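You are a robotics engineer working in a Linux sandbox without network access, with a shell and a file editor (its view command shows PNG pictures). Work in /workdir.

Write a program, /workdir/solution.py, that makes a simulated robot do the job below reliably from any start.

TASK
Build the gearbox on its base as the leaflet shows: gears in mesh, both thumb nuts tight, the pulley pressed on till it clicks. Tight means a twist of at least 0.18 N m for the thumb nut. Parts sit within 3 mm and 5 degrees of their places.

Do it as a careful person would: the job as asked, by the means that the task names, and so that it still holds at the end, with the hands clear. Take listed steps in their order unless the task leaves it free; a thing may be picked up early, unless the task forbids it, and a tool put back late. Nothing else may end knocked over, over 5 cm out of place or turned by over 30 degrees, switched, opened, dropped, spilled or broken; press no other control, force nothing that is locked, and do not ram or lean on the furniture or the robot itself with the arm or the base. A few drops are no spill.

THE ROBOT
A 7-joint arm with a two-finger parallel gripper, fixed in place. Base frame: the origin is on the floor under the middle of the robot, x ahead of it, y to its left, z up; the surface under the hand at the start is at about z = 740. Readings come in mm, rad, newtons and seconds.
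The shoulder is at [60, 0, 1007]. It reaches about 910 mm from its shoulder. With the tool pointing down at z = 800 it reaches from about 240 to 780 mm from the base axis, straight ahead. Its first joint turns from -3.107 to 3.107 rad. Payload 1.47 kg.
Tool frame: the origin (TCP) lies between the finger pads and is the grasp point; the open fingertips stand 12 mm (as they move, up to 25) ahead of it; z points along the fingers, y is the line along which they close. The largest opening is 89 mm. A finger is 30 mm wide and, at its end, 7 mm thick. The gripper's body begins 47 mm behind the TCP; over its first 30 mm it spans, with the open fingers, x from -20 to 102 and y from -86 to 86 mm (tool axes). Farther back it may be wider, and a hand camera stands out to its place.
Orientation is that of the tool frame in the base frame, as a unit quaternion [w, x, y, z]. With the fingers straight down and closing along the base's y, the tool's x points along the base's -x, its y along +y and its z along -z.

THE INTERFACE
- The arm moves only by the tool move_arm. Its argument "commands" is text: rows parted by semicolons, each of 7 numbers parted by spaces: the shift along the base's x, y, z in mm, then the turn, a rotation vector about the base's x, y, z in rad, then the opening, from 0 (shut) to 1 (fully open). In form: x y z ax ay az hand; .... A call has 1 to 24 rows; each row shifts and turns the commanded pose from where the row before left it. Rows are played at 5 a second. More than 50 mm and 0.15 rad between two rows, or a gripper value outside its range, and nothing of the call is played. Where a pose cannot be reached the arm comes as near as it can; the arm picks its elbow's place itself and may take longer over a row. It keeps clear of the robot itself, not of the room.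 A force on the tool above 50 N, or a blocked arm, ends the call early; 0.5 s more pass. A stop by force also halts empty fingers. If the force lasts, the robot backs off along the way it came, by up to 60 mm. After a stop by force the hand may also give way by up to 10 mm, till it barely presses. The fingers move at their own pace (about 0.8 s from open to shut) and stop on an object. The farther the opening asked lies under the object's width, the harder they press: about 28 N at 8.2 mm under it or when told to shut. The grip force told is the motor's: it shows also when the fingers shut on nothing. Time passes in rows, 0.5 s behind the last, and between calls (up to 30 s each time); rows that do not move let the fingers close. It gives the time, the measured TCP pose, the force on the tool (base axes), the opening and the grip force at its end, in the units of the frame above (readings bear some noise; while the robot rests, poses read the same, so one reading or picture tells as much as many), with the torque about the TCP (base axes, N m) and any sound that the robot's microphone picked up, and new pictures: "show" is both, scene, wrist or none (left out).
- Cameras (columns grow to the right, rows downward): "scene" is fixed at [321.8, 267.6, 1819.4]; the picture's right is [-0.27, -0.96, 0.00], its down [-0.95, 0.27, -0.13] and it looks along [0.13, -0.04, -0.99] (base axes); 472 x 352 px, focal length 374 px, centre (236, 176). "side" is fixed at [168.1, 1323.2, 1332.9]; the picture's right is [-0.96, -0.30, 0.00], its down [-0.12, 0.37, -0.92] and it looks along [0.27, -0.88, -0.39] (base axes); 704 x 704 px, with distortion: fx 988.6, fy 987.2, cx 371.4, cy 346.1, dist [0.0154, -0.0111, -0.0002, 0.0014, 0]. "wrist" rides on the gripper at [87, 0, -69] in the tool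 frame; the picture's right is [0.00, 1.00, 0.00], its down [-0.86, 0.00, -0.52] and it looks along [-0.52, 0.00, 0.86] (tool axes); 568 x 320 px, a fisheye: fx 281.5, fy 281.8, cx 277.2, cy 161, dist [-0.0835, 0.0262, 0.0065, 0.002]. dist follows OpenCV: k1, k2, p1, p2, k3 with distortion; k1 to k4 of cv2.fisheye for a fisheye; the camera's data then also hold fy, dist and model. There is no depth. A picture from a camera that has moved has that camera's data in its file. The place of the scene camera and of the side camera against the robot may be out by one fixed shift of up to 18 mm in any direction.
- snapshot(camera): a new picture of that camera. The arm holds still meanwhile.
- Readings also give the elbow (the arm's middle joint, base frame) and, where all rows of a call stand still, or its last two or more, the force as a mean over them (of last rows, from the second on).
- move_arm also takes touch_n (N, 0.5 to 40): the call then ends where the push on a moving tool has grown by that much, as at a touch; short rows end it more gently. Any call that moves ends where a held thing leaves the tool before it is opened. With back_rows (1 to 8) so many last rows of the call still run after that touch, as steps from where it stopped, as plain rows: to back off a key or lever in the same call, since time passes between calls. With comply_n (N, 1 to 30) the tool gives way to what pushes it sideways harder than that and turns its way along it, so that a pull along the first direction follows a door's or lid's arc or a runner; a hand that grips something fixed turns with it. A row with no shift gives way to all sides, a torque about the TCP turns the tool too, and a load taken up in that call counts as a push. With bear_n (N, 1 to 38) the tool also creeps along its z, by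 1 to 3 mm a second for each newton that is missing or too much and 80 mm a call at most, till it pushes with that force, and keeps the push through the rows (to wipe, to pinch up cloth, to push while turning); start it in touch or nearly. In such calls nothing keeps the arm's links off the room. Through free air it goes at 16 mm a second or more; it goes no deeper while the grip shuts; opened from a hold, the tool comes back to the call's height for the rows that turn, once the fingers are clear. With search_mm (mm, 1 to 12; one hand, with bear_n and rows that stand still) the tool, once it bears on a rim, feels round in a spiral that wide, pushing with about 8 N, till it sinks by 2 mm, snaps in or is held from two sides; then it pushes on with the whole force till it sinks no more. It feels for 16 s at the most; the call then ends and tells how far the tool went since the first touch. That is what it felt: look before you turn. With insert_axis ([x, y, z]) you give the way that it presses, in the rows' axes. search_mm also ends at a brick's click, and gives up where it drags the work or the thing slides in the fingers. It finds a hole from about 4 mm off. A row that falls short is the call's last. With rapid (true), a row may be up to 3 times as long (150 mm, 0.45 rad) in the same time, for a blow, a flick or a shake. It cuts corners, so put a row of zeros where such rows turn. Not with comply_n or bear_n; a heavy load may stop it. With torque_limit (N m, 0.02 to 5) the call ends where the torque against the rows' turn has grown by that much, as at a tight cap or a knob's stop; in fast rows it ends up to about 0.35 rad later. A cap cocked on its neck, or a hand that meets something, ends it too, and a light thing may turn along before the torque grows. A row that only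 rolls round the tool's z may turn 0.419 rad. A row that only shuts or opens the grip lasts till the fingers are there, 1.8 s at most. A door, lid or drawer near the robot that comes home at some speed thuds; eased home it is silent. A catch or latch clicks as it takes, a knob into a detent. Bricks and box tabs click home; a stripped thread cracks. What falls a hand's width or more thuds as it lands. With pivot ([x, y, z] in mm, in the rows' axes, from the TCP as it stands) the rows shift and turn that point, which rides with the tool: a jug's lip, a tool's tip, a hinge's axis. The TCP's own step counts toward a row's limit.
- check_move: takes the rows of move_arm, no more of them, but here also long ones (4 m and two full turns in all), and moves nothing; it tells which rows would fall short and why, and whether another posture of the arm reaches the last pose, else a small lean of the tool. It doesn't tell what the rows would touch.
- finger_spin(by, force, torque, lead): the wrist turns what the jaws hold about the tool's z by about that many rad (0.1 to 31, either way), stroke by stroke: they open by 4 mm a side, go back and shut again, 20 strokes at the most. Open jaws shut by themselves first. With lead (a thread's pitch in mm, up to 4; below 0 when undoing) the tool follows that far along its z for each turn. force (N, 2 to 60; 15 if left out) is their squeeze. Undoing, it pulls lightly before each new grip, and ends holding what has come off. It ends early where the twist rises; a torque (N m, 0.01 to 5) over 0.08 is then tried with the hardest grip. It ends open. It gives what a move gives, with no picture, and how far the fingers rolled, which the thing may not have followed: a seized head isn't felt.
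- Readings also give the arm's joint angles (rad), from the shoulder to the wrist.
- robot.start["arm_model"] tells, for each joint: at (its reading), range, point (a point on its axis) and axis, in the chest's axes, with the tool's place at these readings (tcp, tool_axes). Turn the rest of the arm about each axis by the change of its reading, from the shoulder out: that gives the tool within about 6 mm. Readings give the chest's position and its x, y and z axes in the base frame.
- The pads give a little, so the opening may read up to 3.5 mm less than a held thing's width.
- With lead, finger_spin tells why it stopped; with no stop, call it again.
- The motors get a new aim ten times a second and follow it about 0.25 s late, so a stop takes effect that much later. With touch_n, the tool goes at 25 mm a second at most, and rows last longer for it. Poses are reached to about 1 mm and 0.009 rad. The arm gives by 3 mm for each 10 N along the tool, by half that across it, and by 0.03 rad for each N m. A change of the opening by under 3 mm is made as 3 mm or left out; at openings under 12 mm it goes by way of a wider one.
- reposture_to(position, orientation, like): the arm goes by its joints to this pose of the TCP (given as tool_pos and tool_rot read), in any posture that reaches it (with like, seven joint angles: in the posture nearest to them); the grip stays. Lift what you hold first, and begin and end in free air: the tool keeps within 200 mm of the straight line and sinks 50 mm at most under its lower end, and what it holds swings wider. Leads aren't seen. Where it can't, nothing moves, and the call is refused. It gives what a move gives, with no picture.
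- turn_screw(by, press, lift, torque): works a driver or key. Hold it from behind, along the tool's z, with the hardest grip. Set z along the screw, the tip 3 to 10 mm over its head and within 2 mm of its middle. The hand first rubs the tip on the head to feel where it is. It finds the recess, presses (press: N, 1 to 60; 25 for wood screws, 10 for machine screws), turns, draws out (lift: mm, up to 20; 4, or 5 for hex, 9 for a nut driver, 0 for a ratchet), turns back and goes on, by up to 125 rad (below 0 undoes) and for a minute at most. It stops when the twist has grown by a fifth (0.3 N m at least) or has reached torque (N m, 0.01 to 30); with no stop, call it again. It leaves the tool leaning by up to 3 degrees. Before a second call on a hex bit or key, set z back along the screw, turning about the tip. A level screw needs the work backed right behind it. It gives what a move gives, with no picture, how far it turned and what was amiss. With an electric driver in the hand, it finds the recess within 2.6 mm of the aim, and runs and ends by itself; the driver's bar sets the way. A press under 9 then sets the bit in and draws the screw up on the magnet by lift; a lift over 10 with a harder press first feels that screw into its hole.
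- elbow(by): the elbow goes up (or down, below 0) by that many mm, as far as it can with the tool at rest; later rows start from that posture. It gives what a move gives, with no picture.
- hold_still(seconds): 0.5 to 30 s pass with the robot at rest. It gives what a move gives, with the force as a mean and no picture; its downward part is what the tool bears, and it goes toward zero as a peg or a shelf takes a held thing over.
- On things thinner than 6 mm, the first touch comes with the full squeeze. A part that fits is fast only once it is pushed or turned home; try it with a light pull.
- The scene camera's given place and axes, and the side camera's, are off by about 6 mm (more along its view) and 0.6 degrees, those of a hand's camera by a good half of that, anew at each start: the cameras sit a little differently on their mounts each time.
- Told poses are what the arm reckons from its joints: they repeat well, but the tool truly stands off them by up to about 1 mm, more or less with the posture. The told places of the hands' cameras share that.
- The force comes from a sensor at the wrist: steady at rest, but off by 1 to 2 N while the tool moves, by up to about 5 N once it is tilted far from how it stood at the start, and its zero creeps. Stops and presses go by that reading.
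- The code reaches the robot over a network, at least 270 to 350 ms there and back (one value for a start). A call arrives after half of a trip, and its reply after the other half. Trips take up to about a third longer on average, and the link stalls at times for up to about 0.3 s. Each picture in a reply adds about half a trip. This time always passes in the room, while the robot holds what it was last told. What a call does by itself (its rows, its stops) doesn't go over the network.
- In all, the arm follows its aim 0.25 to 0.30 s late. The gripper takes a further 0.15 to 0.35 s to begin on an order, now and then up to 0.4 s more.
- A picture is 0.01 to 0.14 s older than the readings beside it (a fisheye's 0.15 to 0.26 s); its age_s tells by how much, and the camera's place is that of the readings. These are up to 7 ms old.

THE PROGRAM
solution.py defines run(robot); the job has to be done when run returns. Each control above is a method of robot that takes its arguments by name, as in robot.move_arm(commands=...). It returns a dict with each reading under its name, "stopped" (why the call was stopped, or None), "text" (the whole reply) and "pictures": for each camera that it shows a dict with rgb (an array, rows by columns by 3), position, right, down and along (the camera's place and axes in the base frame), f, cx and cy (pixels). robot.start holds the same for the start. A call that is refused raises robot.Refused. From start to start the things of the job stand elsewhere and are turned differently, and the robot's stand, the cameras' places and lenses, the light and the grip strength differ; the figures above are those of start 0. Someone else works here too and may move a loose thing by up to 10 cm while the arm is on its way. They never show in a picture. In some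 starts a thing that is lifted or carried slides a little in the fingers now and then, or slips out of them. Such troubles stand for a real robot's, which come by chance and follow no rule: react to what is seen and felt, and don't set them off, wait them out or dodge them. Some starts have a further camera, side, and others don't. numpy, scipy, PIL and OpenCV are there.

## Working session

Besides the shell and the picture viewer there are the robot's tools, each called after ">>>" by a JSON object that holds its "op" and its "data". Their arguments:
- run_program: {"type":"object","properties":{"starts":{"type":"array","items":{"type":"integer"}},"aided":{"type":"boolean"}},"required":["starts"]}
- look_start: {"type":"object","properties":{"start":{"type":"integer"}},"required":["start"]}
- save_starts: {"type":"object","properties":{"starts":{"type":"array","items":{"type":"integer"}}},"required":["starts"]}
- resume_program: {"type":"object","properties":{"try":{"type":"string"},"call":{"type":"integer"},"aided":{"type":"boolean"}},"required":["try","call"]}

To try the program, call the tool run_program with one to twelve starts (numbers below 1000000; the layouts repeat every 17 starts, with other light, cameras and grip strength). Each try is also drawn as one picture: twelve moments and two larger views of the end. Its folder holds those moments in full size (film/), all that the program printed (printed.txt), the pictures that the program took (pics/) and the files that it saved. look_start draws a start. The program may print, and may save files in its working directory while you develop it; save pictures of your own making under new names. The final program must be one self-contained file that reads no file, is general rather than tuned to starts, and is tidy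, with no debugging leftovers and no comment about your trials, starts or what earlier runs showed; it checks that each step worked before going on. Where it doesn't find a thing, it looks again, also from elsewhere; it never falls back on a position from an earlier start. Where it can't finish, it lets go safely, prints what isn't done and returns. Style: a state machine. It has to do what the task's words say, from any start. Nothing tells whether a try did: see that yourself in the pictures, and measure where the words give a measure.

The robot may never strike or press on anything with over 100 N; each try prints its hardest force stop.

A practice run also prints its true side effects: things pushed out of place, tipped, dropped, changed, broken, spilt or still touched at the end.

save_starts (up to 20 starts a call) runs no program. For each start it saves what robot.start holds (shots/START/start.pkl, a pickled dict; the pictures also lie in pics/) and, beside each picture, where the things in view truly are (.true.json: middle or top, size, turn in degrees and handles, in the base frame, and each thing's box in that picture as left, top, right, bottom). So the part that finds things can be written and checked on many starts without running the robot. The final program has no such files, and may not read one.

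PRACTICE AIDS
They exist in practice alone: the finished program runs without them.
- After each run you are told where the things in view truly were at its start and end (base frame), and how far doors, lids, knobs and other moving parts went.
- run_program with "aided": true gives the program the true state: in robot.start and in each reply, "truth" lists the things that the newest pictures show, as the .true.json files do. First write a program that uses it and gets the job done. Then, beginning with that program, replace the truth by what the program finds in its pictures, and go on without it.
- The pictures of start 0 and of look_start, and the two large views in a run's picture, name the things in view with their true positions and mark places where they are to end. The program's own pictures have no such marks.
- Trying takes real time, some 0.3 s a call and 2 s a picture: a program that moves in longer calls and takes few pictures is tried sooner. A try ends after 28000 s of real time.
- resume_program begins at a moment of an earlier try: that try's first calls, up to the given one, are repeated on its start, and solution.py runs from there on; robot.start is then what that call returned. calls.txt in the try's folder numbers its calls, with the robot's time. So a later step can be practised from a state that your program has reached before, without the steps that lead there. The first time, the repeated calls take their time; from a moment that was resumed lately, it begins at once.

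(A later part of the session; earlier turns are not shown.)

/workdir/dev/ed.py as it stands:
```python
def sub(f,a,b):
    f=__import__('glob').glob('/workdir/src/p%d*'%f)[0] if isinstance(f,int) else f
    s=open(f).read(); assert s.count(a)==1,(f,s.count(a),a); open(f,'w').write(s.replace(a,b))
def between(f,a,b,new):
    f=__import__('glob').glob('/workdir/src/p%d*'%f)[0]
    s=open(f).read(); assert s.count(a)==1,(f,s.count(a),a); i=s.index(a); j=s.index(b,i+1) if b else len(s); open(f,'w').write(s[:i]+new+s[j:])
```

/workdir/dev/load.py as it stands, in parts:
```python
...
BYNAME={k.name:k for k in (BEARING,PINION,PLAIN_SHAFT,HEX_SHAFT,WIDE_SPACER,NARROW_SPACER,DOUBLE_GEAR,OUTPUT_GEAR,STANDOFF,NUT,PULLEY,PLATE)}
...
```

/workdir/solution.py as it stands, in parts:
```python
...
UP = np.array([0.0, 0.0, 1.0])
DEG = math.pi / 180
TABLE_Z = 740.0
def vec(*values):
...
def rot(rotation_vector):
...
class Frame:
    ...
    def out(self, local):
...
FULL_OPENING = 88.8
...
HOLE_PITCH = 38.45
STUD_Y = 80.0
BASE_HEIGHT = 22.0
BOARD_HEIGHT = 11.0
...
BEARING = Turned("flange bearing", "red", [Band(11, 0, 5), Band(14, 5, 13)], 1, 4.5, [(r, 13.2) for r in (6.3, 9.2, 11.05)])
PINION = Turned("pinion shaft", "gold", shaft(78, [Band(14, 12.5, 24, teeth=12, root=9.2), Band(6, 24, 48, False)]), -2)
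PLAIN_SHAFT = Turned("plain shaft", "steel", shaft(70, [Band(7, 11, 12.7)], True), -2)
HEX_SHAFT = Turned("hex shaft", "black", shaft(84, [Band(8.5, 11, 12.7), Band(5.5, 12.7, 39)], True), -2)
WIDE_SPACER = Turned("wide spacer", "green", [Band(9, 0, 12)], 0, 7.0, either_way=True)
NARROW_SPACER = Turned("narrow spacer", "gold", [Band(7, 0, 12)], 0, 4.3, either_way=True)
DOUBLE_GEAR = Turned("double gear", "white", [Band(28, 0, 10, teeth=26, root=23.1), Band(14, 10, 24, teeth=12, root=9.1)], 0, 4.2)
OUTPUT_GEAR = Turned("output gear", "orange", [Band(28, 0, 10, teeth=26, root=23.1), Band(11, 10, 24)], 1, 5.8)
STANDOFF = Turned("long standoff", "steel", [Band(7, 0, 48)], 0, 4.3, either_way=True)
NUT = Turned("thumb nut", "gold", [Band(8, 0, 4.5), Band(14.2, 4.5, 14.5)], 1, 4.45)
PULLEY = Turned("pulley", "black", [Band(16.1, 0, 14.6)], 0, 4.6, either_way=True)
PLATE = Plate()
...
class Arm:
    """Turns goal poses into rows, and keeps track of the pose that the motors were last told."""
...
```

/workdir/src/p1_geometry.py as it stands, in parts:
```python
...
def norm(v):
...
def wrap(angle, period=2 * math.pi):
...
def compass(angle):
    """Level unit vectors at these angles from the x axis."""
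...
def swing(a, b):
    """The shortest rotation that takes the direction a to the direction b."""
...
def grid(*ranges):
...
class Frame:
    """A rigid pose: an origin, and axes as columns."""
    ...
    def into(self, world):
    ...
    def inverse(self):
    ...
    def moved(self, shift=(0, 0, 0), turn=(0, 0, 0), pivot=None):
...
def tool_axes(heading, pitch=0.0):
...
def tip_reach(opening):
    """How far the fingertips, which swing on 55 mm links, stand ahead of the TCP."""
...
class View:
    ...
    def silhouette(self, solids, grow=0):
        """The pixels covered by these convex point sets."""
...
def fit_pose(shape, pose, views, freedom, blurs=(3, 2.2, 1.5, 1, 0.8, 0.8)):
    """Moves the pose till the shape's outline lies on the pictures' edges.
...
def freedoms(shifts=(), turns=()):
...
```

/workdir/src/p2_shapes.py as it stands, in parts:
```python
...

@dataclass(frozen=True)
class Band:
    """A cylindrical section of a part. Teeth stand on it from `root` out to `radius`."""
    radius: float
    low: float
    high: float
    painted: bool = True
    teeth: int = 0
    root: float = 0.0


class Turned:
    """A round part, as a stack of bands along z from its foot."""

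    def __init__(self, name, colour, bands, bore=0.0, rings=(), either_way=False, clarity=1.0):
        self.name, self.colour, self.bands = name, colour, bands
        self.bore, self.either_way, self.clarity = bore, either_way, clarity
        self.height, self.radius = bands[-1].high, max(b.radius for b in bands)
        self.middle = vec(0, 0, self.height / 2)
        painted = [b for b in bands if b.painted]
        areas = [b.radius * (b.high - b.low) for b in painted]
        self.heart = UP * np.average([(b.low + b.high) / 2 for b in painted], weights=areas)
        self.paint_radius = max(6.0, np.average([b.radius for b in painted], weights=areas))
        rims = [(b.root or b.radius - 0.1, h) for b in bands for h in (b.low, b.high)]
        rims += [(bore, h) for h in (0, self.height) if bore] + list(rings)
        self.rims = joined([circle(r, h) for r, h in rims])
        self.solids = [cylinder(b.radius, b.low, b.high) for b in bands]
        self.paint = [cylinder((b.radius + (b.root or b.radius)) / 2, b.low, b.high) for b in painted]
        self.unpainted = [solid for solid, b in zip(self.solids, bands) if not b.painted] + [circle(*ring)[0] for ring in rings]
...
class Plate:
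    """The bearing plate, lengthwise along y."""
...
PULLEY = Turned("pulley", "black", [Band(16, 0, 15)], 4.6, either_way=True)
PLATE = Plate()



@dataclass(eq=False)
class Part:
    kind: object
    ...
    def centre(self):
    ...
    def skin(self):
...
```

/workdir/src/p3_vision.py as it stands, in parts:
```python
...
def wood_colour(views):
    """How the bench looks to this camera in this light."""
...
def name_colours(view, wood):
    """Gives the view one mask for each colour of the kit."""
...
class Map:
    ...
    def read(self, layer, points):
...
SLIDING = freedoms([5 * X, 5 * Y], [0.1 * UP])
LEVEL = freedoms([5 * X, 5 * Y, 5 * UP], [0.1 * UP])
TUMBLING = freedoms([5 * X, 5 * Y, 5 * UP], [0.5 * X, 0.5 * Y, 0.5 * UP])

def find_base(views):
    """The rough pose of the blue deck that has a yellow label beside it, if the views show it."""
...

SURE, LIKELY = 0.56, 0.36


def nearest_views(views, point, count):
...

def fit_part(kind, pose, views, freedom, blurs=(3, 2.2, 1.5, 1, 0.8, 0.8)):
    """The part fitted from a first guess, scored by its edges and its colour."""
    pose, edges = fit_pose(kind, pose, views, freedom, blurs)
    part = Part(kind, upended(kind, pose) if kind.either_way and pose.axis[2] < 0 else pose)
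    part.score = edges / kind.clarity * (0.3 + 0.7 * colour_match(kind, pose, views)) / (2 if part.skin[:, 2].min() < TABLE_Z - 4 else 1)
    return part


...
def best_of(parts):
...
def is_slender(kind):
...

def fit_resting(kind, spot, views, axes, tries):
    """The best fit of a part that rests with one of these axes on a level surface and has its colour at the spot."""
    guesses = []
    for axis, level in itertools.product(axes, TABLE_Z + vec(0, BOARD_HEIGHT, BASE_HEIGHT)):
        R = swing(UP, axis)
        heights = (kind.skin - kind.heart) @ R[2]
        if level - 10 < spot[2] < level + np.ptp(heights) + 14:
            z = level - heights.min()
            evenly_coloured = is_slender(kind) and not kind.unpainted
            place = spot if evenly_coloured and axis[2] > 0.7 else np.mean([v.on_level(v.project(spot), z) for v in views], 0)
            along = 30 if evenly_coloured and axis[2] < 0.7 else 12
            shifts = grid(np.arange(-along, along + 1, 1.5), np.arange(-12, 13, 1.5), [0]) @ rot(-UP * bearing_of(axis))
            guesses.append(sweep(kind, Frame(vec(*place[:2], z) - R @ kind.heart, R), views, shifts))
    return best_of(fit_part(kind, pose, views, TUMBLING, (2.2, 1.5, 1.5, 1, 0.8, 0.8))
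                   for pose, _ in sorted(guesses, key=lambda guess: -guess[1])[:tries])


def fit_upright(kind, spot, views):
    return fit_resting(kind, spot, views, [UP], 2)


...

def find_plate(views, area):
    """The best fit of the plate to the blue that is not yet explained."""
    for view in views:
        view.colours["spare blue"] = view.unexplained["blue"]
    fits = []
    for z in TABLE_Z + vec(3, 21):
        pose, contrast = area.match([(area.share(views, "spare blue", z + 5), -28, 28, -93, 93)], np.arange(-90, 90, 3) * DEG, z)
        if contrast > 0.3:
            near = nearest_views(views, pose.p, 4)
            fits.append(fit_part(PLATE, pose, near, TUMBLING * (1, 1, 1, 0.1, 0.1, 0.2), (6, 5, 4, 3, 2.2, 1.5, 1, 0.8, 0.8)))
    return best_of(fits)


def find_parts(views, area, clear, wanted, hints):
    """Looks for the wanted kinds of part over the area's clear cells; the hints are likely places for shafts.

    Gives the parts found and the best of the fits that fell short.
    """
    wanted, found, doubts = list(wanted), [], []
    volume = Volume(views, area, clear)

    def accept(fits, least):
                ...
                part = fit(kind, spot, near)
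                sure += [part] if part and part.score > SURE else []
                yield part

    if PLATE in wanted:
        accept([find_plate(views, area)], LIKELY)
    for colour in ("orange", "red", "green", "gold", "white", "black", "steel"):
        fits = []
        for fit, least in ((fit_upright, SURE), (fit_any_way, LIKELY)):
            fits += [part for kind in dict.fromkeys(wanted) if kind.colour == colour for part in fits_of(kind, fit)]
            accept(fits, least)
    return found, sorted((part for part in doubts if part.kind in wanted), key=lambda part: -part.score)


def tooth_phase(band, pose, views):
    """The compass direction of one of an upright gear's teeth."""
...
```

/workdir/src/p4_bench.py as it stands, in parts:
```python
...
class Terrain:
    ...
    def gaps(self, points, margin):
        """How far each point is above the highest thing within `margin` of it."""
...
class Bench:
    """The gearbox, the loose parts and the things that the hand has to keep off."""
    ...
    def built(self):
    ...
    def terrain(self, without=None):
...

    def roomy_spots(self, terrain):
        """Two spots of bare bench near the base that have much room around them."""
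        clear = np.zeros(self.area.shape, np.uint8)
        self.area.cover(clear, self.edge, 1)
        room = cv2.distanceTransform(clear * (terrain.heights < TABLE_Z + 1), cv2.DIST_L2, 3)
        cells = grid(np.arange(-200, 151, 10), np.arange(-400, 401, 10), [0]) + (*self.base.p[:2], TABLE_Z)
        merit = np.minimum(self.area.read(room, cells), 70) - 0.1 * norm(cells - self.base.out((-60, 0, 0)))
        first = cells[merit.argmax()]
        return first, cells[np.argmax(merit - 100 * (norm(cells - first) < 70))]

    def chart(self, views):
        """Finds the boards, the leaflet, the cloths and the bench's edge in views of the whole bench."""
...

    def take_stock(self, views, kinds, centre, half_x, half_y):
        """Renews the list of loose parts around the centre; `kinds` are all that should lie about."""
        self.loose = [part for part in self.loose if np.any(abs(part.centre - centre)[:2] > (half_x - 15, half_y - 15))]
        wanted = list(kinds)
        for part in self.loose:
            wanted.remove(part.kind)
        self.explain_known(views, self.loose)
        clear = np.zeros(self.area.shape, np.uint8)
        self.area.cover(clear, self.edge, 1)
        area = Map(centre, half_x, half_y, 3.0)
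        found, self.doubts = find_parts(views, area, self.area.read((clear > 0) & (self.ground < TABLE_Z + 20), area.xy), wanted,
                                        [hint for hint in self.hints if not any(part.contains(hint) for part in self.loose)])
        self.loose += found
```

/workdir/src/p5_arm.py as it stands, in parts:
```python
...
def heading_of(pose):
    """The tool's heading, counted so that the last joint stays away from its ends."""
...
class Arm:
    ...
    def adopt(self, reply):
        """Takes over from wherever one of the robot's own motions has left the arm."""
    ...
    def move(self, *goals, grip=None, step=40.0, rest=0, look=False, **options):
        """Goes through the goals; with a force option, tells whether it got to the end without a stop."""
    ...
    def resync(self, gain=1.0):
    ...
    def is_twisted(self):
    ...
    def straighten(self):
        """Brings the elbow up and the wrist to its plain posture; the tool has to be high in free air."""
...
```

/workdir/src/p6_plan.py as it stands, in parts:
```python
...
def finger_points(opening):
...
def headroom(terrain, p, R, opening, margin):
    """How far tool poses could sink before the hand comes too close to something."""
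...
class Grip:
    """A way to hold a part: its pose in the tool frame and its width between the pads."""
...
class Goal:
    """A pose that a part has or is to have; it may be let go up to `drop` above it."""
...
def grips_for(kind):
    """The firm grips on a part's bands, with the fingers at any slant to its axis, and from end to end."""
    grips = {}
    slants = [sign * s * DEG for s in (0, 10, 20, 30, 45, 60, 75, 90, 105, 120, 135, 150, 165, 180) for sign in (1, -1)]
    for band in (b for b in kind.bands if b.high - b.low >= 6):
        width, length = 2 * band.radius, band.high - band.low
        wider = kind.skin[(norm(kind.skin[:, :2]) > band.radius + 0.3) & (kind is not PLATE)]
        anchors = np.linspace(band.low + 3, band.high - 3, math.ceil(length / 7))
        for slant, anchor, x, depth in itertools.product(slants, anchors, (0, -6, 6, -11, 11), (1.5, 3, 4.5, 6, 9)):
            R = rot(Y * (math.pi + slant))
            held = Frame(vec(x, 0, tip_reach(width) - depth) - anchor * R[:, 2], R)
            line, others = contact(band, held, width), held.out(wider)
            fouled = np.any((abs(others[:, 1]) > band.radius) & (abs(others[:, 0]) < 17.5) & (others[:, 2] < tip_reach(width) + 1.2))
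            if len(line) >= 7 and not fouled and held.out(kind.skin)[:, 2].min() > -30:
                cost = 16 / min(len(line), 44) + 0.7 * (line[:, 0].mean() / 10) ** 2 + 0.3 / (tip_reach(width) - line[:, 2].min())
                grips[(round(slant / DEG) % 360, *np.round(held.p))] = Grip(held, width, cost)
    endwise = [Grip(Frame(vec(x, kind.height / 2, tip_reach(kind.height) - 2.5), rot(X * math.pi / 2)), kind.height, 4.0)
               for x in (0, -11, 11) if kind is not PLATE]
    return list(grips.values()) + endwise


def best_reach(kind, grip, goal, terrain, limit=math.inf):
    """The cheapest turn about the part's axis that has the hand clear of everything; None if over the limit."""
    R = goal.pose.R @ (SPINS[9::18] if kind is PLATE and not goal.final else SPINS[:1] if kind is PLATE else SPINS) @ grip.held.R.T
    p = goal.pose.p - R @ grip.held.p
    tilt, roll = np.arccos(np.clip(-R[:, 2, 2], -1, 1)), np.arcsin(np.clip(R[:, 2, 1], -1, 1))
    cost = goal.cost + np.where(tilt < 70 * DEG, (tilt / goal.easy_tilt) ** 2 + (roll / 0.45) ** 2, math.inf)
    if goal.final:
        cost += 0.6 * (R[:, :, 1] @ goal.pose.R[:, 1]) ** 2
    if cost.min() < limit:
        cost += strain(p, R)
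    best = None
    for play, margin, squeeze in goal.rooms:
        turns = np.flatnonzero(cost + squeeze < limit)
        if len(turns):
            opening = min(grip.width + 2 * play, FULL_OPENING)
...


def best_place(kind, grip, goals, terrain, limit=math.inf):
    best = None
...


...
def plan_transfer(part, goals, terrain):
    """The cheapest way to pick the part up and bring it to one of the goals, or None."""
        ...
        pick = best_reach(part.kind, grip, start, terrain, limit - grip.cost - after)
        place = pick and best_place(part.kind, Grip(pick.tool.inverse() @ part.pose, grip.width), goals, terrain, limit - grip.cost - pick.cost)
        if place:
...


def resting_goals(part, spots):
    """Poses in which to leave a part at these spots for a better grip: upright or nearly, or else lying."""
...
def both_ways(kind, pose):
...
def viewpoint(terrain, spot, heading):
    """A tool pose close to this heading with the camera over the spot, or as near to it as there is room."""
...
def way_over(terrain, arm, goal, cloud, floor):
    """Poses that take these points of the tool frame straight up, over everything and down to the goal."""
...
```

```bash
cd /workdir/dev; python3 - <<'EOF'
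from ed import *
sub(6,"(SPINS[9::18] if kind is PLATE and not goal.final else SPINS[:1] if kind is PLATE else SPINS)","(SPINS[:1] if kind is PLATE else SPINS)")
sub(6,"Grip(pick.tool.inverse() @ part.pose, grip.width), goals","grip, goals")
sub(6,'''    endwise = [Grip(Frame(vec(x, kind.height / 2, tip_reach(kind.height) - 2.5), rot(X * math.pi / 2)), kind.height, 4.0)
               for x in (0, -11, 11) if kind is not PLATE]
    return list(grips.values()) + endwise
''','''    if kind is PLATE:
        return [Grip(grip.held @ Frame(ORIGIN, across), grip.width, grip.cost) for grip in grips.values() for across in SPINS[9::18]]
    endwise = (Frame(vec(x, kind.height / 2, tip_reach(kind.height) - 2.5), rot(X * math.pi / 2)) for x in (0, -11, 11))
    return list(grips.values()) + [Grip(held, kind.height, 4.0) for held in endwise]
''')
sub(2,'''@dataclass(eq=False)
class Part:''','''@dataclass(frozen=True)
class Step:
    """One step of the leaflet. Heights are those of the part's foot over the deck."""
    kind: object
    y: float
    seat: float
    mouth: float  # where it enters its hole or meets its shaft
    ledges: tuple = ()  # where flats or teeth have to line up
    mate: object = None  # the gear that it meshes with


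MOTOR, MIDDLE, WHEEL = HOLE_PITCH, 0.0, -HOLE_PITCH
STEPS = [
    *(Step(BEARING, y, -5, 0) for y in (MOTOR, MIDDLE, WHEEL)),
    Step(PINION, MOTOR, -4, 8), Step(PLAIN_SHAFT, MIDDLE, -4, 8), Step(HEX_SHAFT, WHEEL, -4, 8),
    Step(WIDE_SPACER, WHEEL, 10, 80), Step(DOUBLE_GEAR, MIDDLE, 10, 66, (20,), PINION),
    Step(NARROW_SPACER, MIDDLE, 34, 66), Step(OUTPUT_GEAR, WHEEL, 22, 80, (36, 34), DOUBLE_GEAR),
    *(Step(STANDOFF, y, 0, STUD_TOP) for y in (STUD_Y, -STUD_Y)),
    Step(PLATE, MIDDLE, 48, STUD_TOP),
    Step(BEARING, MOTOR, 49, 74), Step(BEARING, MIDDLE, 49, 66), Step(BEARING, WHEEL, 49, 80),
    *(Step(NUT, y, 61, STUD_TOP) for y in (STUD_Y, -STUD_Y)),
    Step(PULLEY, WHEEL, 64.2, 80),
]
DRIVEN_HOME = {NUT: 7.0, PULLEY: 1.5}


@dataclass(eq=False)
class Part:''')
sub(2,"PLATE = Plate()\n\n\n\n","PLATE = Plate()\n\n\n")
between(3,"    return best_of(fit_part(kind, pose, views, TUMBLING, (2.2","def fit_upright",'''    return best_of(refine(kind, pose, views) for pose, _ in sorted(guesses, key=lambda guess: -guess[1])[:tries])


''')
sub(3,"itertools.product(axes, TABLE_Z + vec(0, BOARD_HEIGHT, BASE_HEIGHT))","itertools.product(axes, LEVELS)")
sub(3,"SURE, LIKELY = 0.56, 0.36\n","SURE, LIKELY = 0.56, 0.36\nLEVELS = TABLE_Z + vec(0, BOARD_HEIGHT, BASE_HEIGHT)\n")
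sub(3,"def fit_resting(",'''def refine(kind, pose, views):
    """The part fitted freely, or standing square on a level surface if that fits about as well."""
    free = fit_part(kind, pose, views, TUMBLING)
    level = LEVELS[np.argmin(abs(LEVELS - free.pose.p[2]))]
    if kind is PLATE or free.pose.tilt > 20 * DEG or abs(level - free.pose.p[2]) > 5:
        return free
    square = fit_part(kind, Frame(vec(*free.pose.out(UP * kind.height)[:2], level)), views, SLIDING)
    return Part(kind, square.pose, max(square.score, free.score)) if square.score > 0.88 * free.score else free


def fit_resting(''')
sub(3,"def fit_part(kind, pose, views, freedom, blurs=(3, 2.2, 1.5, 1, 0.8, 0.8)):","def fit_part(kind, pose, views, freedom, blurs=(2.2, 1.5, 1.5, 1, 0.8, 0.8)):")
sub(3,"def find_plate(",'''def find_again(part, views):
    """The part as new views show it, or None if it is no longer about where it was."""
    kind, spot = part.kind, part.pose.out(part.kind.heart)
    fit = refine(kind, part.pose, views)
    for search in (fit_upright, fit_any_way) if kind is not PLATE else ():
        if fit.score < SURE or fit.pose.tilt > 0.01:
            fit = best_of([fit, search(kind, spot, views)])
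    return fit if fit.score > LIKELY else None


def find_plate(''')
sub(3,"LEVEL = freedoms([5 * X, 5 * Y, 5 * UP], [0.1 * UP])\n","RISING = freedoms([5 * UP])\n")
EOF
cat > ../src/p7_build.py <<'EOF'


# ---------------------------------------------------------------- the state machine

OVERVIEWS = ((470, 50), (450, -200), (430, 280))
CALIBRATION_POSES = ((0, -60, 100, 90, 35), (-10, -25, 95, 125, 0), (25, 10, 115, 65, -15), (-10, 0, 95, 0, 0),
                     (25, -10, 115, -65, -15), (-10, 25, 95, -115, 0), (0, 60, 100, -90, 35))  # from the base; heading, pitch
CLEAR_Z = TABLE_Z + 108  # above every part
MAX_ATTEMPTS, MAX_SURVEYS, MAX_HOPS = 8, 3, 36
HOPS = sorted((1.2 * vec(i + j / 2, 0.87 * j, 0) for i, j in grid(range(-6, 7), range(-6, 7))), key=lambda hop: norm(hop * (1, 1.8, 0)))


class State(Enum):
    CALIBRATE = auto()
    SURVEY = auto()
    SEARCH = auto()
    CHOOSE = auto()
    MEASURE = auto()
    APPROACH = auto()
    GRASP = auto()
    CARRY = auto()
    SET_DOWN = auto()
    ALIGN = auto()
    INSERT = auto()
    JIGGLE = auto()
    RELEASE = auto()
    VERIFY = auto()
    TIGHTEN = auto()
    PRESS = auto()
    ADVANCE = auto()
    RECOVER = auto()
    FINISH = auto()
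    END = auto()


class Builder:
    """Each state is a method of the same name that does its work and names the next state."""

    def __init__(self, robot):
        self.robot, self.arm = robot, Arm(robot)
        self.todo = list(STEPS)
        self.bench = self.terrain = self.wood = None
        self.plan = self.grip = self.place = self.last_seen = self.mate_phase = None
        self.views = []
        self.attempts = self.surveys = self.hops = 0
        self.offset, self.turn, self.tare = ORIGIN, 0.0, ORIGIN

    def run(self):
        state = State.CALIBRATE
        while state is not State.END:
            try:
                state = getattr(self, state.name.lower())()
            except (Dropped, Bumped, self.robot.Refused):
                self.attempts += 1
                state = State.RECOVER if self.attempts < 2 * MAX_ATTEMPTS else State.END
        if self.todo:
            print("Not done:", ", ".join(step.kind.name for step in self.todo))
        else:
            print("The gearbox is built.")

    @property
    def step(self):
        return self.todo[0]

    @property
    def kind(self):
        return self.plan.part.kind

    # ------------------------------------------------------------ getting about and looking

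    def travel(self, goal, **options):
        """Goes to the goal over everything in between, a held part no higher than it has to be."""
        cloud = [BODY, finger_points(round(self.arm.opening))] + ([self.grip.held.out(self.kind.skin)] if self.grip else [])
        all_known = len(self.bench.loose) + 1 >= len(self.todo)
        floor = TABLE_Z if self.grip and all_known else CLEAR_Z
        self.arm.move(*way_over(self.terrain, self.arm, goal, np.vstack(cloud), floor), step=32, **options)

    def view(self):
        return name_colours(self.arm.view(), self.wood)

    def look_down(self, spots, heading=None):
        views = []
        for spot in spots:
            self.travel(viewpoint(self.terrain, spot, self.arm.heading if heading is None else heading), look=True)
            views.append(self.view())
        return views

    def back_off(self):
        """Rises straight up with the fingers as they are, and opens them once they are clear."""
        arm = self.arm
        arm.move(arm.aim.moved(UP * max(10, CLEAR_Z - arm.pose.out(finger_points(round(arm.opening)))[:, 2].min())), step=15)
        arm.move(grip=FULL_OPENING)

    def let_go(self, opening):
        self.grip = self.arm.load_width = None
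        self.arm.move(grip=opening)

    def refit_base(self, views):
        base, score = fit_pose(self.bench.gearbox, self.bench.base, views, SLIDING, (5, 4, 3, 2.2, 1.5, 1, 0.8, 0.8))
        if score > 0.25:
            self.bench.base = base

    # ------------------------------------------------------------ finding things

    def calibrate(self):
        """Finds the base, then the camera's true seat on the hand, then the deck's height by touch."""
        arm = self.arm
        for x, y in OVERVIEWS:
            arm.move(Frame(vec(x, y, TABLE_Z + 280), tool_axes(0, 25 * DEG)), grip=FULL_OPENING)
            arm.straighten()
            arm.move(look=True)
            self.wood = wood_colour([arm.view()])
            base = find_base([self.view()])
            if base is None:
                continue
            views = []
            for *offset, heading, pitch in CALIBRATION_POSES:
                arm.move(Frame(base.p + offset, tool_axes(heading * DEG, pitch * DEG)), look=True)
                views.append(arm.view())
            base, mount, score = calibrate(views, base)
            if score > 0.4:
                error = self.touch_deck(base)
                arm.mount = mount.moved(-UP * error)
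                self.bench = Bench(Frame(base.p + UP * error, rot(UP * base.yaw)))
                self.terrain = self.bench.terrain()
                return State.SURVEY
        return State.FINISH

    def touch_deck(self, base):
        """How much higher the fingertips find the deck than the camera did."""
        arm = self.arm
        touch = Frame(base.p + UP * tip_reach(32), tool_axes(base.yaw - math.pi / 2))
        arm.move(touch.moved(UP * 80), touch.moved(UP * 5), grip=32)
        arm.move(touch.moved(UP * -4), step=0.6, touch_n=3)
        error = np.clip(arm.pose.p[2] - touch.p[2], -2, 2)
        self.back_off()
        return error

    def survey(self):
        """Looks over the whole bench, each time from somewhat different places."""
        if self.surveys >= MAX_SURVEYS:
            return State.FINISH
        ys = np.arange(-400, 401, 100) + (0, 35, -35)[self.surveys]
        rows = [(-115 - 25 * self.surveys, y, 0) for y in ys] + [(45 + 25 * self.surveys, y, 0) for y in (ys[:-1] + 50)[::-1]]
        self.surveys += 1
        views = self.look_down(self.bench.base.p + rows, math.pi / 2)
        if not self.bench.boards:
            self.bench.chart(views)
        self.bench.take_stock(views, [step.kind for step in self.todo], self.bench.base.p, 330, 560, LIKELY)
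        self.terrain = self.bench.terrain()
        return State.CHOOSE

    def search(self):
        """Looks around the place where a part was last seen."""
        self.terrain = self.bench.terrain()
        views = self.look_down(self.last_seen + 85 * compass(np.arange(6) * math.pi / 3))
        self.bench.take_stock(views, [step.kind for step in self.todo], self.last_seen, 135, 135, SURE)
        self.terrain = self.bench.terrain()
        kinds = [step.kind for step in self.todo]
        all_there = sum(part.kind is self.kind for part in self.bench.loose) == kinds.count(self.kind)
        return State.CHOOSE if all_there or self.surveys >= MAX_SURVEYS else State.SURVEY

    # ------------------------------------------------------------ picking a part up

    def goals(self, part):
        """Where the part may go: to its seat if it is due, else to a spot on the bench."""
        step, seats = self.step, []
        if part.kind is step.kind:
            drop = max(0.5, min((step.mouth, *step.ledges)) - step.seat - 4.5)
            seat = self.bench.base @ Frame(vec(0, step.y, step.seat))
            seats = [Goal(way, 25 * DEG, drop=drop, final=True) for way in both_ways(part.kind, seat)]
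        return seats + resting_goals(part, self.bench.roomy_spots(self.terrain))

    def plan_for(self, part):
        return plan_transfer(part, self.goals(part), self.bench.terrain(without=part))

    def choose(self):
        """Takes the handiest part for this step, or else a part that is in its way."""
        bench = self.bench
        self.attempts += 1
        if self.attempts > MAX_ATTEMPTS:
            return State.FINISH
        self.terrain = bench.terrain()
        due = [part for part in bench.loose if part.kind is self.step.kind]
        plans = list(filter(None, map(self.plan_for, [part for part in due if not bench.is_covered(part)])))
        if due and not plans:
            neighbours = sorted(bench.loose, key=lambda part: norm(part.skin - due[0].centre).min())
            plans = list(filter(None, map(self.plan_for, [part for part in neighbours if part not in due][:3])))[:1]
        if not plans:
            return State.SURVEY
        self.plan = min(plans, key=lambda plan: plan.cost - 2 * plan.part.score)
        if self.arm.is_twisted():
            self.travel(Frame(bench.base.p + (-80, 0, 200), tool_axes(0)))
            self.arm.straighten()
        if self.step.mate:
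            self.mate_phase = self.read_mate()
        return State.MEASURE

    def read_mate(self):
        mate = next(part for part in self.bench.built if part.kind is self.step.mate)
        band = [band for band in mate.kind.bands if band.teeth][-1]
        return tooth_phase(band, mate.pose, self.look_down(mate.pose.out([(-12, 0, 0), (12, 0, 0)])))

    def measure(self):
        """Looks at the part from above: it may have been moved."""
        part, heading = self.plan.part, heading_of(self.plan.pick.tool)
        self.last_seen = part.centre
        self.views = self.look_down(part.centre + 45 * compass(heading + vec(-1, 1) * math.pi / 2), heading)
        return self.replan(find_again(part, self.views), State.APPROACH)

    def replan(self, part, then):
        self.bench.loose.remove(self.plan.part)
        if part is None:
            return State.SEARCH
        self.bench.loose.append(part)
        plan = self.plan_for(part)
        self.plan = plan or self.plan
        return then if plan else State.CHOOSE

    def approach(self):
        """Comes close, ready to grip, and measures the part once more."""
        arm, part, pick = self.arm, self.plan.part, self.plan.pick
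        self.terrain = self.bench.terrain()
        hover = pick.tool.moved(-pick.tool.axis * (tip_reach(pick.opening) + 14 - pick.tool.into(part.skin)[:, 2].min()))
        hover = hover.moved(UP * max(0, -headroom(self.terrain, hover.p, hover.R, pick.opening, 1)))
        self.travel(hover.moved(UP * max(0, CLEAR_Z + 35 - hover.p[2])), grip=pick.opening)
        arm.move(hover, step=25, look=True)
        closer = refine(part.kind, part.pose, self.views + [self.view()])
        if closer.score < 0.8 * LIKELY or norm(closer.centre - part.centre) > 4:
            self.back_off()
            return State.CHOOSE
        shift = Frame(closer.centre, swing(part.pose.axis, closer.pose.axis * np.sign(closer.pose.axis @ part.pose.axis)))
        pick.tool = (closer.pose @ part.pose.inverse() if part.kind is PLATE else shift @ Frame(-part.centre)) @ pick.tool
        return State.GRASP

    def grasp(self):
        arm, plan = self.arm, self.plan
        tool = plan.pick.tool
        arm.move(tool.moved(tool.axis * tool.into(arm.aim.p)[2]), tool.moved(-tool.axis * 4), tool.moved(-tool.axis * 2), tool, step=5, touch_n=4)
        if norm(arm.pose.p - tool.p) < 2.5:
            arm.move(grip=0)
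            if abs(arm.opening - plan.grip.width) < 2.5:
                self.bench.loose.remove(plan.part)
                self.terrain = self.bench.terrain()
                held = plan.grip.held.moved(arm.pose.into(tool.p) * (1, 0, 1))
                self.grip, arm.load_width, self.hops = Grip(held, plan.grip.width), arm.opening, 0
                arm.move(arm.aim.moved(UP * 16), step=8)
                return State.CARRY
            arm.move(grip=plan.pick.opening)
        self.back_off()
        return State.SEARCH

    def carry(self):
        """Brings the part over its seat or, if the grip does not allow that, over a free spot."""
        self.place = best_place(self.kind, self.grip, self.goals(self.plan.part), self.terrain)
        if self.place is None:
            return State.RECOVER
        load = (self.place.tool @ self.grip.held).out(self.kind.skin)
        self.travel(self.place.tool.moved(UP * (14 - self.terrain.gaps(load, 1).min())), look=self.place.goal.final)
        return State.ALIGN if self.place.goal.final else State.SET_DOWN

    def set_down(self):
        arm, place = self.arm, self.place
        arm.move(place.tool.moved(UP * -4), step=1.5, touch_n=3)
        pose = arm.pose @ self.grip.held
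        self.let_go(place.opening + 4)
        self.back_off()
        self.bench.loose.append(Part(self.kind, pose))
        return State.CHOOSE

    # ------------------------------------------------------------ putting it in

    def align(self):
        """Measures the base and the part in the fingers in one picture."""
        view, kind, held = self.view(), self.kind, self.grip.held
        self.tare = self.arm.force
        x, y, z = view.tool.R.T
        steady = fit_part(kind, view.tool @ held, [view], freedoms([5 * x, 5 * y], [0.1 * UP] * (kind is PLATE)), (3, 2.2, 1.5, 1, 0.8, 0.8))
        slid = fit_part(kind, steady.pose, [view], freedoms([5 * x, 5 * y, 5 * z], [0.5 * y]), (4, 3, 2.2, 1.5, 1, 0.8, 0.8))
        seen = steady if norm(steady.centre - (view.tool @ held).out(kind.middle)) < 1.2 and steady.score > 0.8 * slid.score else slid
        self.grip.held = view.tool.inverse() @ seen.pose
        self.offset, self.turn = ORIGIN, 0.0
        if kind is PLATE:
            self.turn = wrap(self.bench.base.yaw - (self.place.tool @ self.grip.held).yaw)
        elif self.step.mate:
            phase = tooth_phase(kind.bands[0], seen.pose, [view]) + wrap(heading_of(self.place.tool) - heading_of(view.tool))
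            towards, teeth = self.bench.base.yaw - math.pi / 2, kind.bands[0].teeth
            self.turn = wrap(math.pi - 12 * (self.mate_phase - towards) - teeth * (phase - towards - math.pi)) / teeth
        view.free = view.free & ~view.silhouette(seen.solids, grow=4)
        self.refit_base([view])
        return State.INSERT

    def tool_at(self, height):
        """The tool pose that has the part upright over its seat, with its foot at this height."""
        carried = self.place.tool @ self.grip.held
        upright = swing(carried.axis, self.place.goal.pose.axis) @ carried.R
        middle = self.bench.base.out((0, self.step.y, height + self.kind.middle[2])) + self.offset
        return Frame(middle, rot(UP * self.turn) @ upright) @ Frame(-self.kind.middle) @ self.grip.held.inverse()

    def height(self):
        return self.arm.pose.p[2] - self.tool_at(0).p[2]

    def lower(self, goal, push):
        """Lowers the part till it is stopped, slowly wherever it may catch."""
        heights, catches = [self.height()], vec(self.step.mouth, self.step.seat, *self.step.ledges)
        while heights[-1] > goal:
            heights.append(max(goal, heights[-1] - np.clip(abs(catches - heights[-1]).min() - 2, 0.6, 4)))
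        self.arm.move(*map(self.tool_at, heights), touch_n=push)

    def insert(self):
        arm, step = self.arm, self.step
        goal = step.seat + self.place.drop
        arm.move(self.tool_at(self.height()))
        for push in (3, 4, 5, 7, 9):
            self.lower(goal - 0.3, push)
            height, sideways = self.height(), (arm.force - self.tare) * (1, 1, 0)
            if height < goal + 1.2:
                return State.RELEASE
            if any(abs(height - ledge) < 1.5 for ledge in step.ledges) or (height > step.mouth - 1 and norm(sideways) < 1):
                break
            self.offset = self.offset + 0.15 * sideways
        return State.JIGGLE

    def jiggle(self):
        """Lifts the part off what it has caught on, and turns it (at teeth) or shifts it (at a rim)."""
        step, height = self.step, self.height()
        self.hops += 1
        if self.hops > MAX_HOPS:
            return State.RECOVER
        self.arm.move(self.tool_at(height + 3))
        if any(abs(height - ledge) < 2.5 for ledge in step.ledges):
            pitch = 2 * math.pi / step.kind.bands[0].teeth
            on_flats = height > np.mean(step.ledges) + 0.01 and len(step.ledges) > 1
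            self.turn = wrap(self.turn + pitch * (1 if on_flats and self.hops % 6 else 0.38), 5 * pitch)
        else:
            self.offset = rot(UP * self.arm.heading) @ HOPS[self.hops]
        return State.INSERT

    def release(self):
        self.let_go(self.place.opening)
        self.back_off()
        return State.VERIFY

    def verify(self):
        """Looks whether the part sits at its seat; if it is caught higher up it counts as loose again."""
        step, bench = self.step, self.bench
        self.terrain = bench.terrain()
        self.arm.move(look=True)
        views = [self.view()]
        self.last_seen = bench.base.out((0, step.y, step.seat))
        for spot in (None, (-60, step.y, 0), (60, step.y, 0)):
            views += self.look_down([bench.base.out(spot)]) if spot else []
            seen = best_of(fit_part(step.kind, bench.base @ Frame(vec(0, step.y, height)), views, RISING)
                           for height in np.arange(step.seat, step.mouth + 3, 3))
            if seen.score > 0.25 and abs(bench.base.into(seen.pose.p)[2] - step.seat) < 2:
                return {NUT: State.TIGHTEN, PULLEY: State.PRESS}.get(step.kind, State.ADVANCE)
        if seen.score < LIKELY:
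            return State.SEARCH
        bench.loose.append(seen)
        return State.CHOOSE

    def over_seat(self, tips, opening):
        """The tool straight down over this step's seat, with the fingertips at this height."""
        base = self.bench.base
        return Frame(base.out((0, self.step.y, tips + tip_reach(opening))), tool_axes(base.yaw + math.pi / 2))

    def tighten(self):
        """Spins the nut down, then twists it with the full grip."""
        arm = self.arm
        around = self.over_seat(64.7, 28)
        self.travel(around.moved(UP * 30), grip=38)
        for _ in range(10):
            if not arm.move(around, step=4, touch_n=5):
                break
            arm.adopt(self.robot.finger_spin(by=2 * math.pi, force=15, torque=0.25, lead=1.25))
            if arm.reply["stopped"] and self.twist_tight(around.moved(UP * -1.2)):
                self.back_off()
                return State.ADVANCE
        self.back_off()
        self.attempts += 1
        return State.VERIFY if self.attempts <= MAX_ATTEMPTS else State.FINISH

    def twist_tight(self, around):
        arm = self.arm
        arm.move(around, grip=38, rest=2)
        zero, twists = arm.reply["torque"][2], [0.0, 0.0]
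        arm.move(grip=0)
        while len(twists) < 24 and np.mean(twists[-3:]) < 0.25:
            arm.move(arm.aim.moved(turn=UP * -3 * DEG))
            twists.append(arm.reply["torque"][2] - zero)
        arm.move(grip=38)
        return np.mean(twists[-4:]) > 0.19

    def press(self):
        """Presses the pulley down with the fingertips on both sides of the shaft till it clicks."""
        arm = self.arm
        on_top = self.over_seat(self.step.seat + PULLEY.height, 14)
        self.travel(on_top.moved(UP * 15), grip=14)
        arm.move(on_top.moved(UP * -1), step=1.5, touch_n=3)
        clicked = False
        for push in (14, 20, 26, 32, 38):
            if not clicked:
                arm.move(rest=8, bear_n=push)
                clicked = bool(arm.reply.get("heard"))
        arm.resync()
        self.back_off()
        self.attempts += 1
        return State.ADVANCE if clicked else State.VERIFY if self.attempts <= MAX_ATTEMPTS else State.FINISH

    def advance(self):
        step = self.todo.pop(0)
        self.bench.gearbox.parts.append(Part(step.kind, Frame(vec(0, step.y, step.seat - DRIVEN_HOME.get(step.kind, 0)))))
        self.attempts = self.surveys = 0
        return State.CHOOSE if self.todo else State.FINISH

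    # ------------------------------------------------------------ trouble and the end

    def recover(self):
        """Gets the hand empty and clear; a part that it still holds is laid on the bench."""
        arm = self.arm
        if self.grip and arm.opening > self.grip.width - 3:
            goals = [goal for goal in self.goals(self.plan.part) if not goal.final]
            self.place = best_place(self.kind, self.grip, goals, self.terrain)
            if self.place:
                self.travel(self.place.tool.moved(UP * 20))
                return State.SET_DOWN
        self.last_seen = arm.pose.p
        self.let_go(arm.opening + 8)
        self.back_off()
        return State.SEARCH if self.plan and self.todo else State.FINISH

    def finish(self):
        self.arm.move(self.arm.aim.moved(UP * 80))
        return State.END


def run(robot):
    Builder(robot).run()
EOF
python3 - <<'EOF'
from ed import *
sub(4,"def take_stock(self, views, kinds, centre, half_x, half_y):","def take_stock(self, views, kinds, centre, half_x, half_y, least):")
sub(4,"for part in self.loose)])\n        self.loose += found","for part in self.loose)], least)\n        self.loose += found")
sub(3,"def find_parts(views, area, clear, wanted, hints):","def find_parts(views, area, clear, wanted, hints, least_score):")
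sub(3,"((fit_upright, SURE), (fit_any_way, LIKELY))","((fit_upright, SURE), (fit_any_way, least_score))")
sub(4,"    def roomy_spots",'''    def is_covered(self, part):
        top = part.skin[:, 2].max()
        return any(np.any((norm((other.skin - part.centre)[:, :2]) < min(part.kind.radius, 28)) & (other.skin[:, 2] > top - 2))
                   for other in self.loose if other is not part and other.centre[2] > part.centre[2])

    def roomy_spots''')
EOF
cat > plan0.py <<'EOF'
from load import *
from multiprocessing import Pool
def job(st):
    cv2.setNumThreads(1)
    D=pickle.load(open(f'/tmp/bench{st}.pkl','rb'))
    B=Bench(Frame(D['base'][0]));B.ground=D['ground'];B.boards=D['boards'];B.edge=D['edge']
    for n,p,R in D['loose']:
        q=Part(BYNAME[n],Frame(p,R))
        if q.pose.tilt<.2 and q.kind is not PLATE: q.pose=Frame(vec(*q.centre[:2],B.area.read(B.terrain().heights,p) if not is_slender(q.kind) else 751 if p[2]>746 else 740))
        B.loose.append(q)
    b=Builder.__new__(Builder);b.bench=B;b.todo=list(STEPS);o=[];t0=time.time()
    while b.todo:
        b.terrain=B.terrain();k=b.step.kind
        P=list(filter(None,[b.plan_for(p) for p in B.loose if p.kind is k and not B.is_covered(p)]))
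        if P:
            p=min(P,key=lambda p:p.cost);B.loose.remove(p.part)
            if p.cost>2.2 or len(sys.argv)>1: o.append(f"  {k.name[:9]} T{p.part.pose.tilt/DEG:.0f} c{p.cost:.1f} g{p.grip.cost:.1f} w{p.grip.width} held{p.grip.held.p} sl{180-p.grip.held.tilt/DEG:.0f} pick h{heading_of(p.pick.tool)/DEG:.0f} t{180-p.pick.tool.tilt/DEG:.0f} o{p.pick.opening} place {p.place.goal.final} h{heading_of(p.place.tool)/DEG:.0f} o{p.place.opening} d{p.place.drop:.1f}")
        else: o.append('  NONE '+k.name)
        b.advance()
    return f'== {st} {time.time()-t0:.0f}s\n'+'\n'.join(o)
if __name__=='__main__':
    for r in Pool(2).map(job,list(map(int,sys.argv[1:])) or [17,18,19,3,5,7,8,9,10,11,12,33],1): print(r)
EOF
export OMP_NUM_THREADS=1 OPENBLAS_NUM_THREADS=1; python3 plan0.py 17
```

```text
== 17 12s
  flange be T0 c1.3 g1.3 w28 held[-0.    0.   31.37] sl0 pick h-10 t0 o38.0 place True h90 o36.0 d0.0
  flange be T0 c1.3 g1.3 w28 held[-0.    0.   31.37] sl0 pick h-50 t0 o38.0 place True h-90 o36.0 d0.0
  flange be T0 c1.3 g1.3 w28 held[-0.    0.   31.37] sl0 pick h10 t0 o38.0 place True h-90 o36.0 d0.0
  pinion sh T0 c2.1 g0.4 w8 held[-19.37   0.    75.08] sl20 pick h40 t20 o18.0 place True h90 o16.0 d0.0
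  plain sha T0 c0.6 g0.4 w8 held[-8.96  0.   66.67] sl10 pick h20 t10 o18.0 place True h90 o16.0 d0.0
  hex shaft T0 c0.4 g0.4 w8 held[-0.    0.   70.84] sl0 pick h-70 t0 o18.0 place True h-90 o16.0 d0.0
  wide spac T0 c1.3 g0.9 w18 held[-0.   0.  28.1] sl0 pick h-110 t0 o28.0 place True h-90 o26.0 d0.0
  double ge T20 c1.0 g0.7 w28 held[-0.    0.   36.37] sl0 pick h90 t20 o38.0 place True h-90 o36.0 d0.0
  narrow sp T0 c1.2 g0.8 w14 held[-0.    0.   26.56] sl0 pick h-120 t0 o24.0 place True h-90 o22.0 d0.0
  output ge T0 c0.7 g0.7 w22 held[-0.    0.   37.06] sl0 pick h-120 t0 o32.0 place True h-90 o30.0 d0.0
  long stan T0 c0.4 g0.4 w14 held[-0.    0.   26.56] sl0 pick h-90 t0 o24.0 place True h90 o22.0 d0.0
  long stan T86 c7.5 g1.8 w14 held[10.92  0.   42.48] sl45 pick h91 t41 o24.0 place True h-90 o22.0 d0.8
  bearing p T1 c1.4 g1.4 w56 held[-0.    0.   15.71] sl0 pick h90 t1 o66.0 place True h90 o64.0 d0.0
  flange be T0 c1.3 g1.3 w28 held[-0.    0.   31.37] sl0 pick h-60 t0 o38.0 place True h90 o36.0 d0.0
  flange be T0 c1.3 g1.3 w28 held[-0.    0.   31.37] sl0 pick h-60 t0 o38.0 place True h-90 o36.0 d0.0
  flange be T0 c1.9 g1.0 w28 held[-1.74  0.   28.72] sl10 pick h80 t10 o38.0 place True h90 o36.0 d4.9
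  thumb nut T0 c0.8 g0.8 w28.2 held[-0.    0.   26.86] sl0 pick h-60 t0 o38.2 place True h90 o36.2 d0.0
  thumb nut T0 c2.1 g1.1 w28.2 held[-8.74  0.   29.38] sl20 pick h80 t20 o38.2 place True h90 o36.2 d0.0
  pulley T0 c0.6 g0.6 w32 held[-0.    0.   26.15] sl0 pick h-70 t0 o42.0 place True h-90 o40.0 d0.0
```

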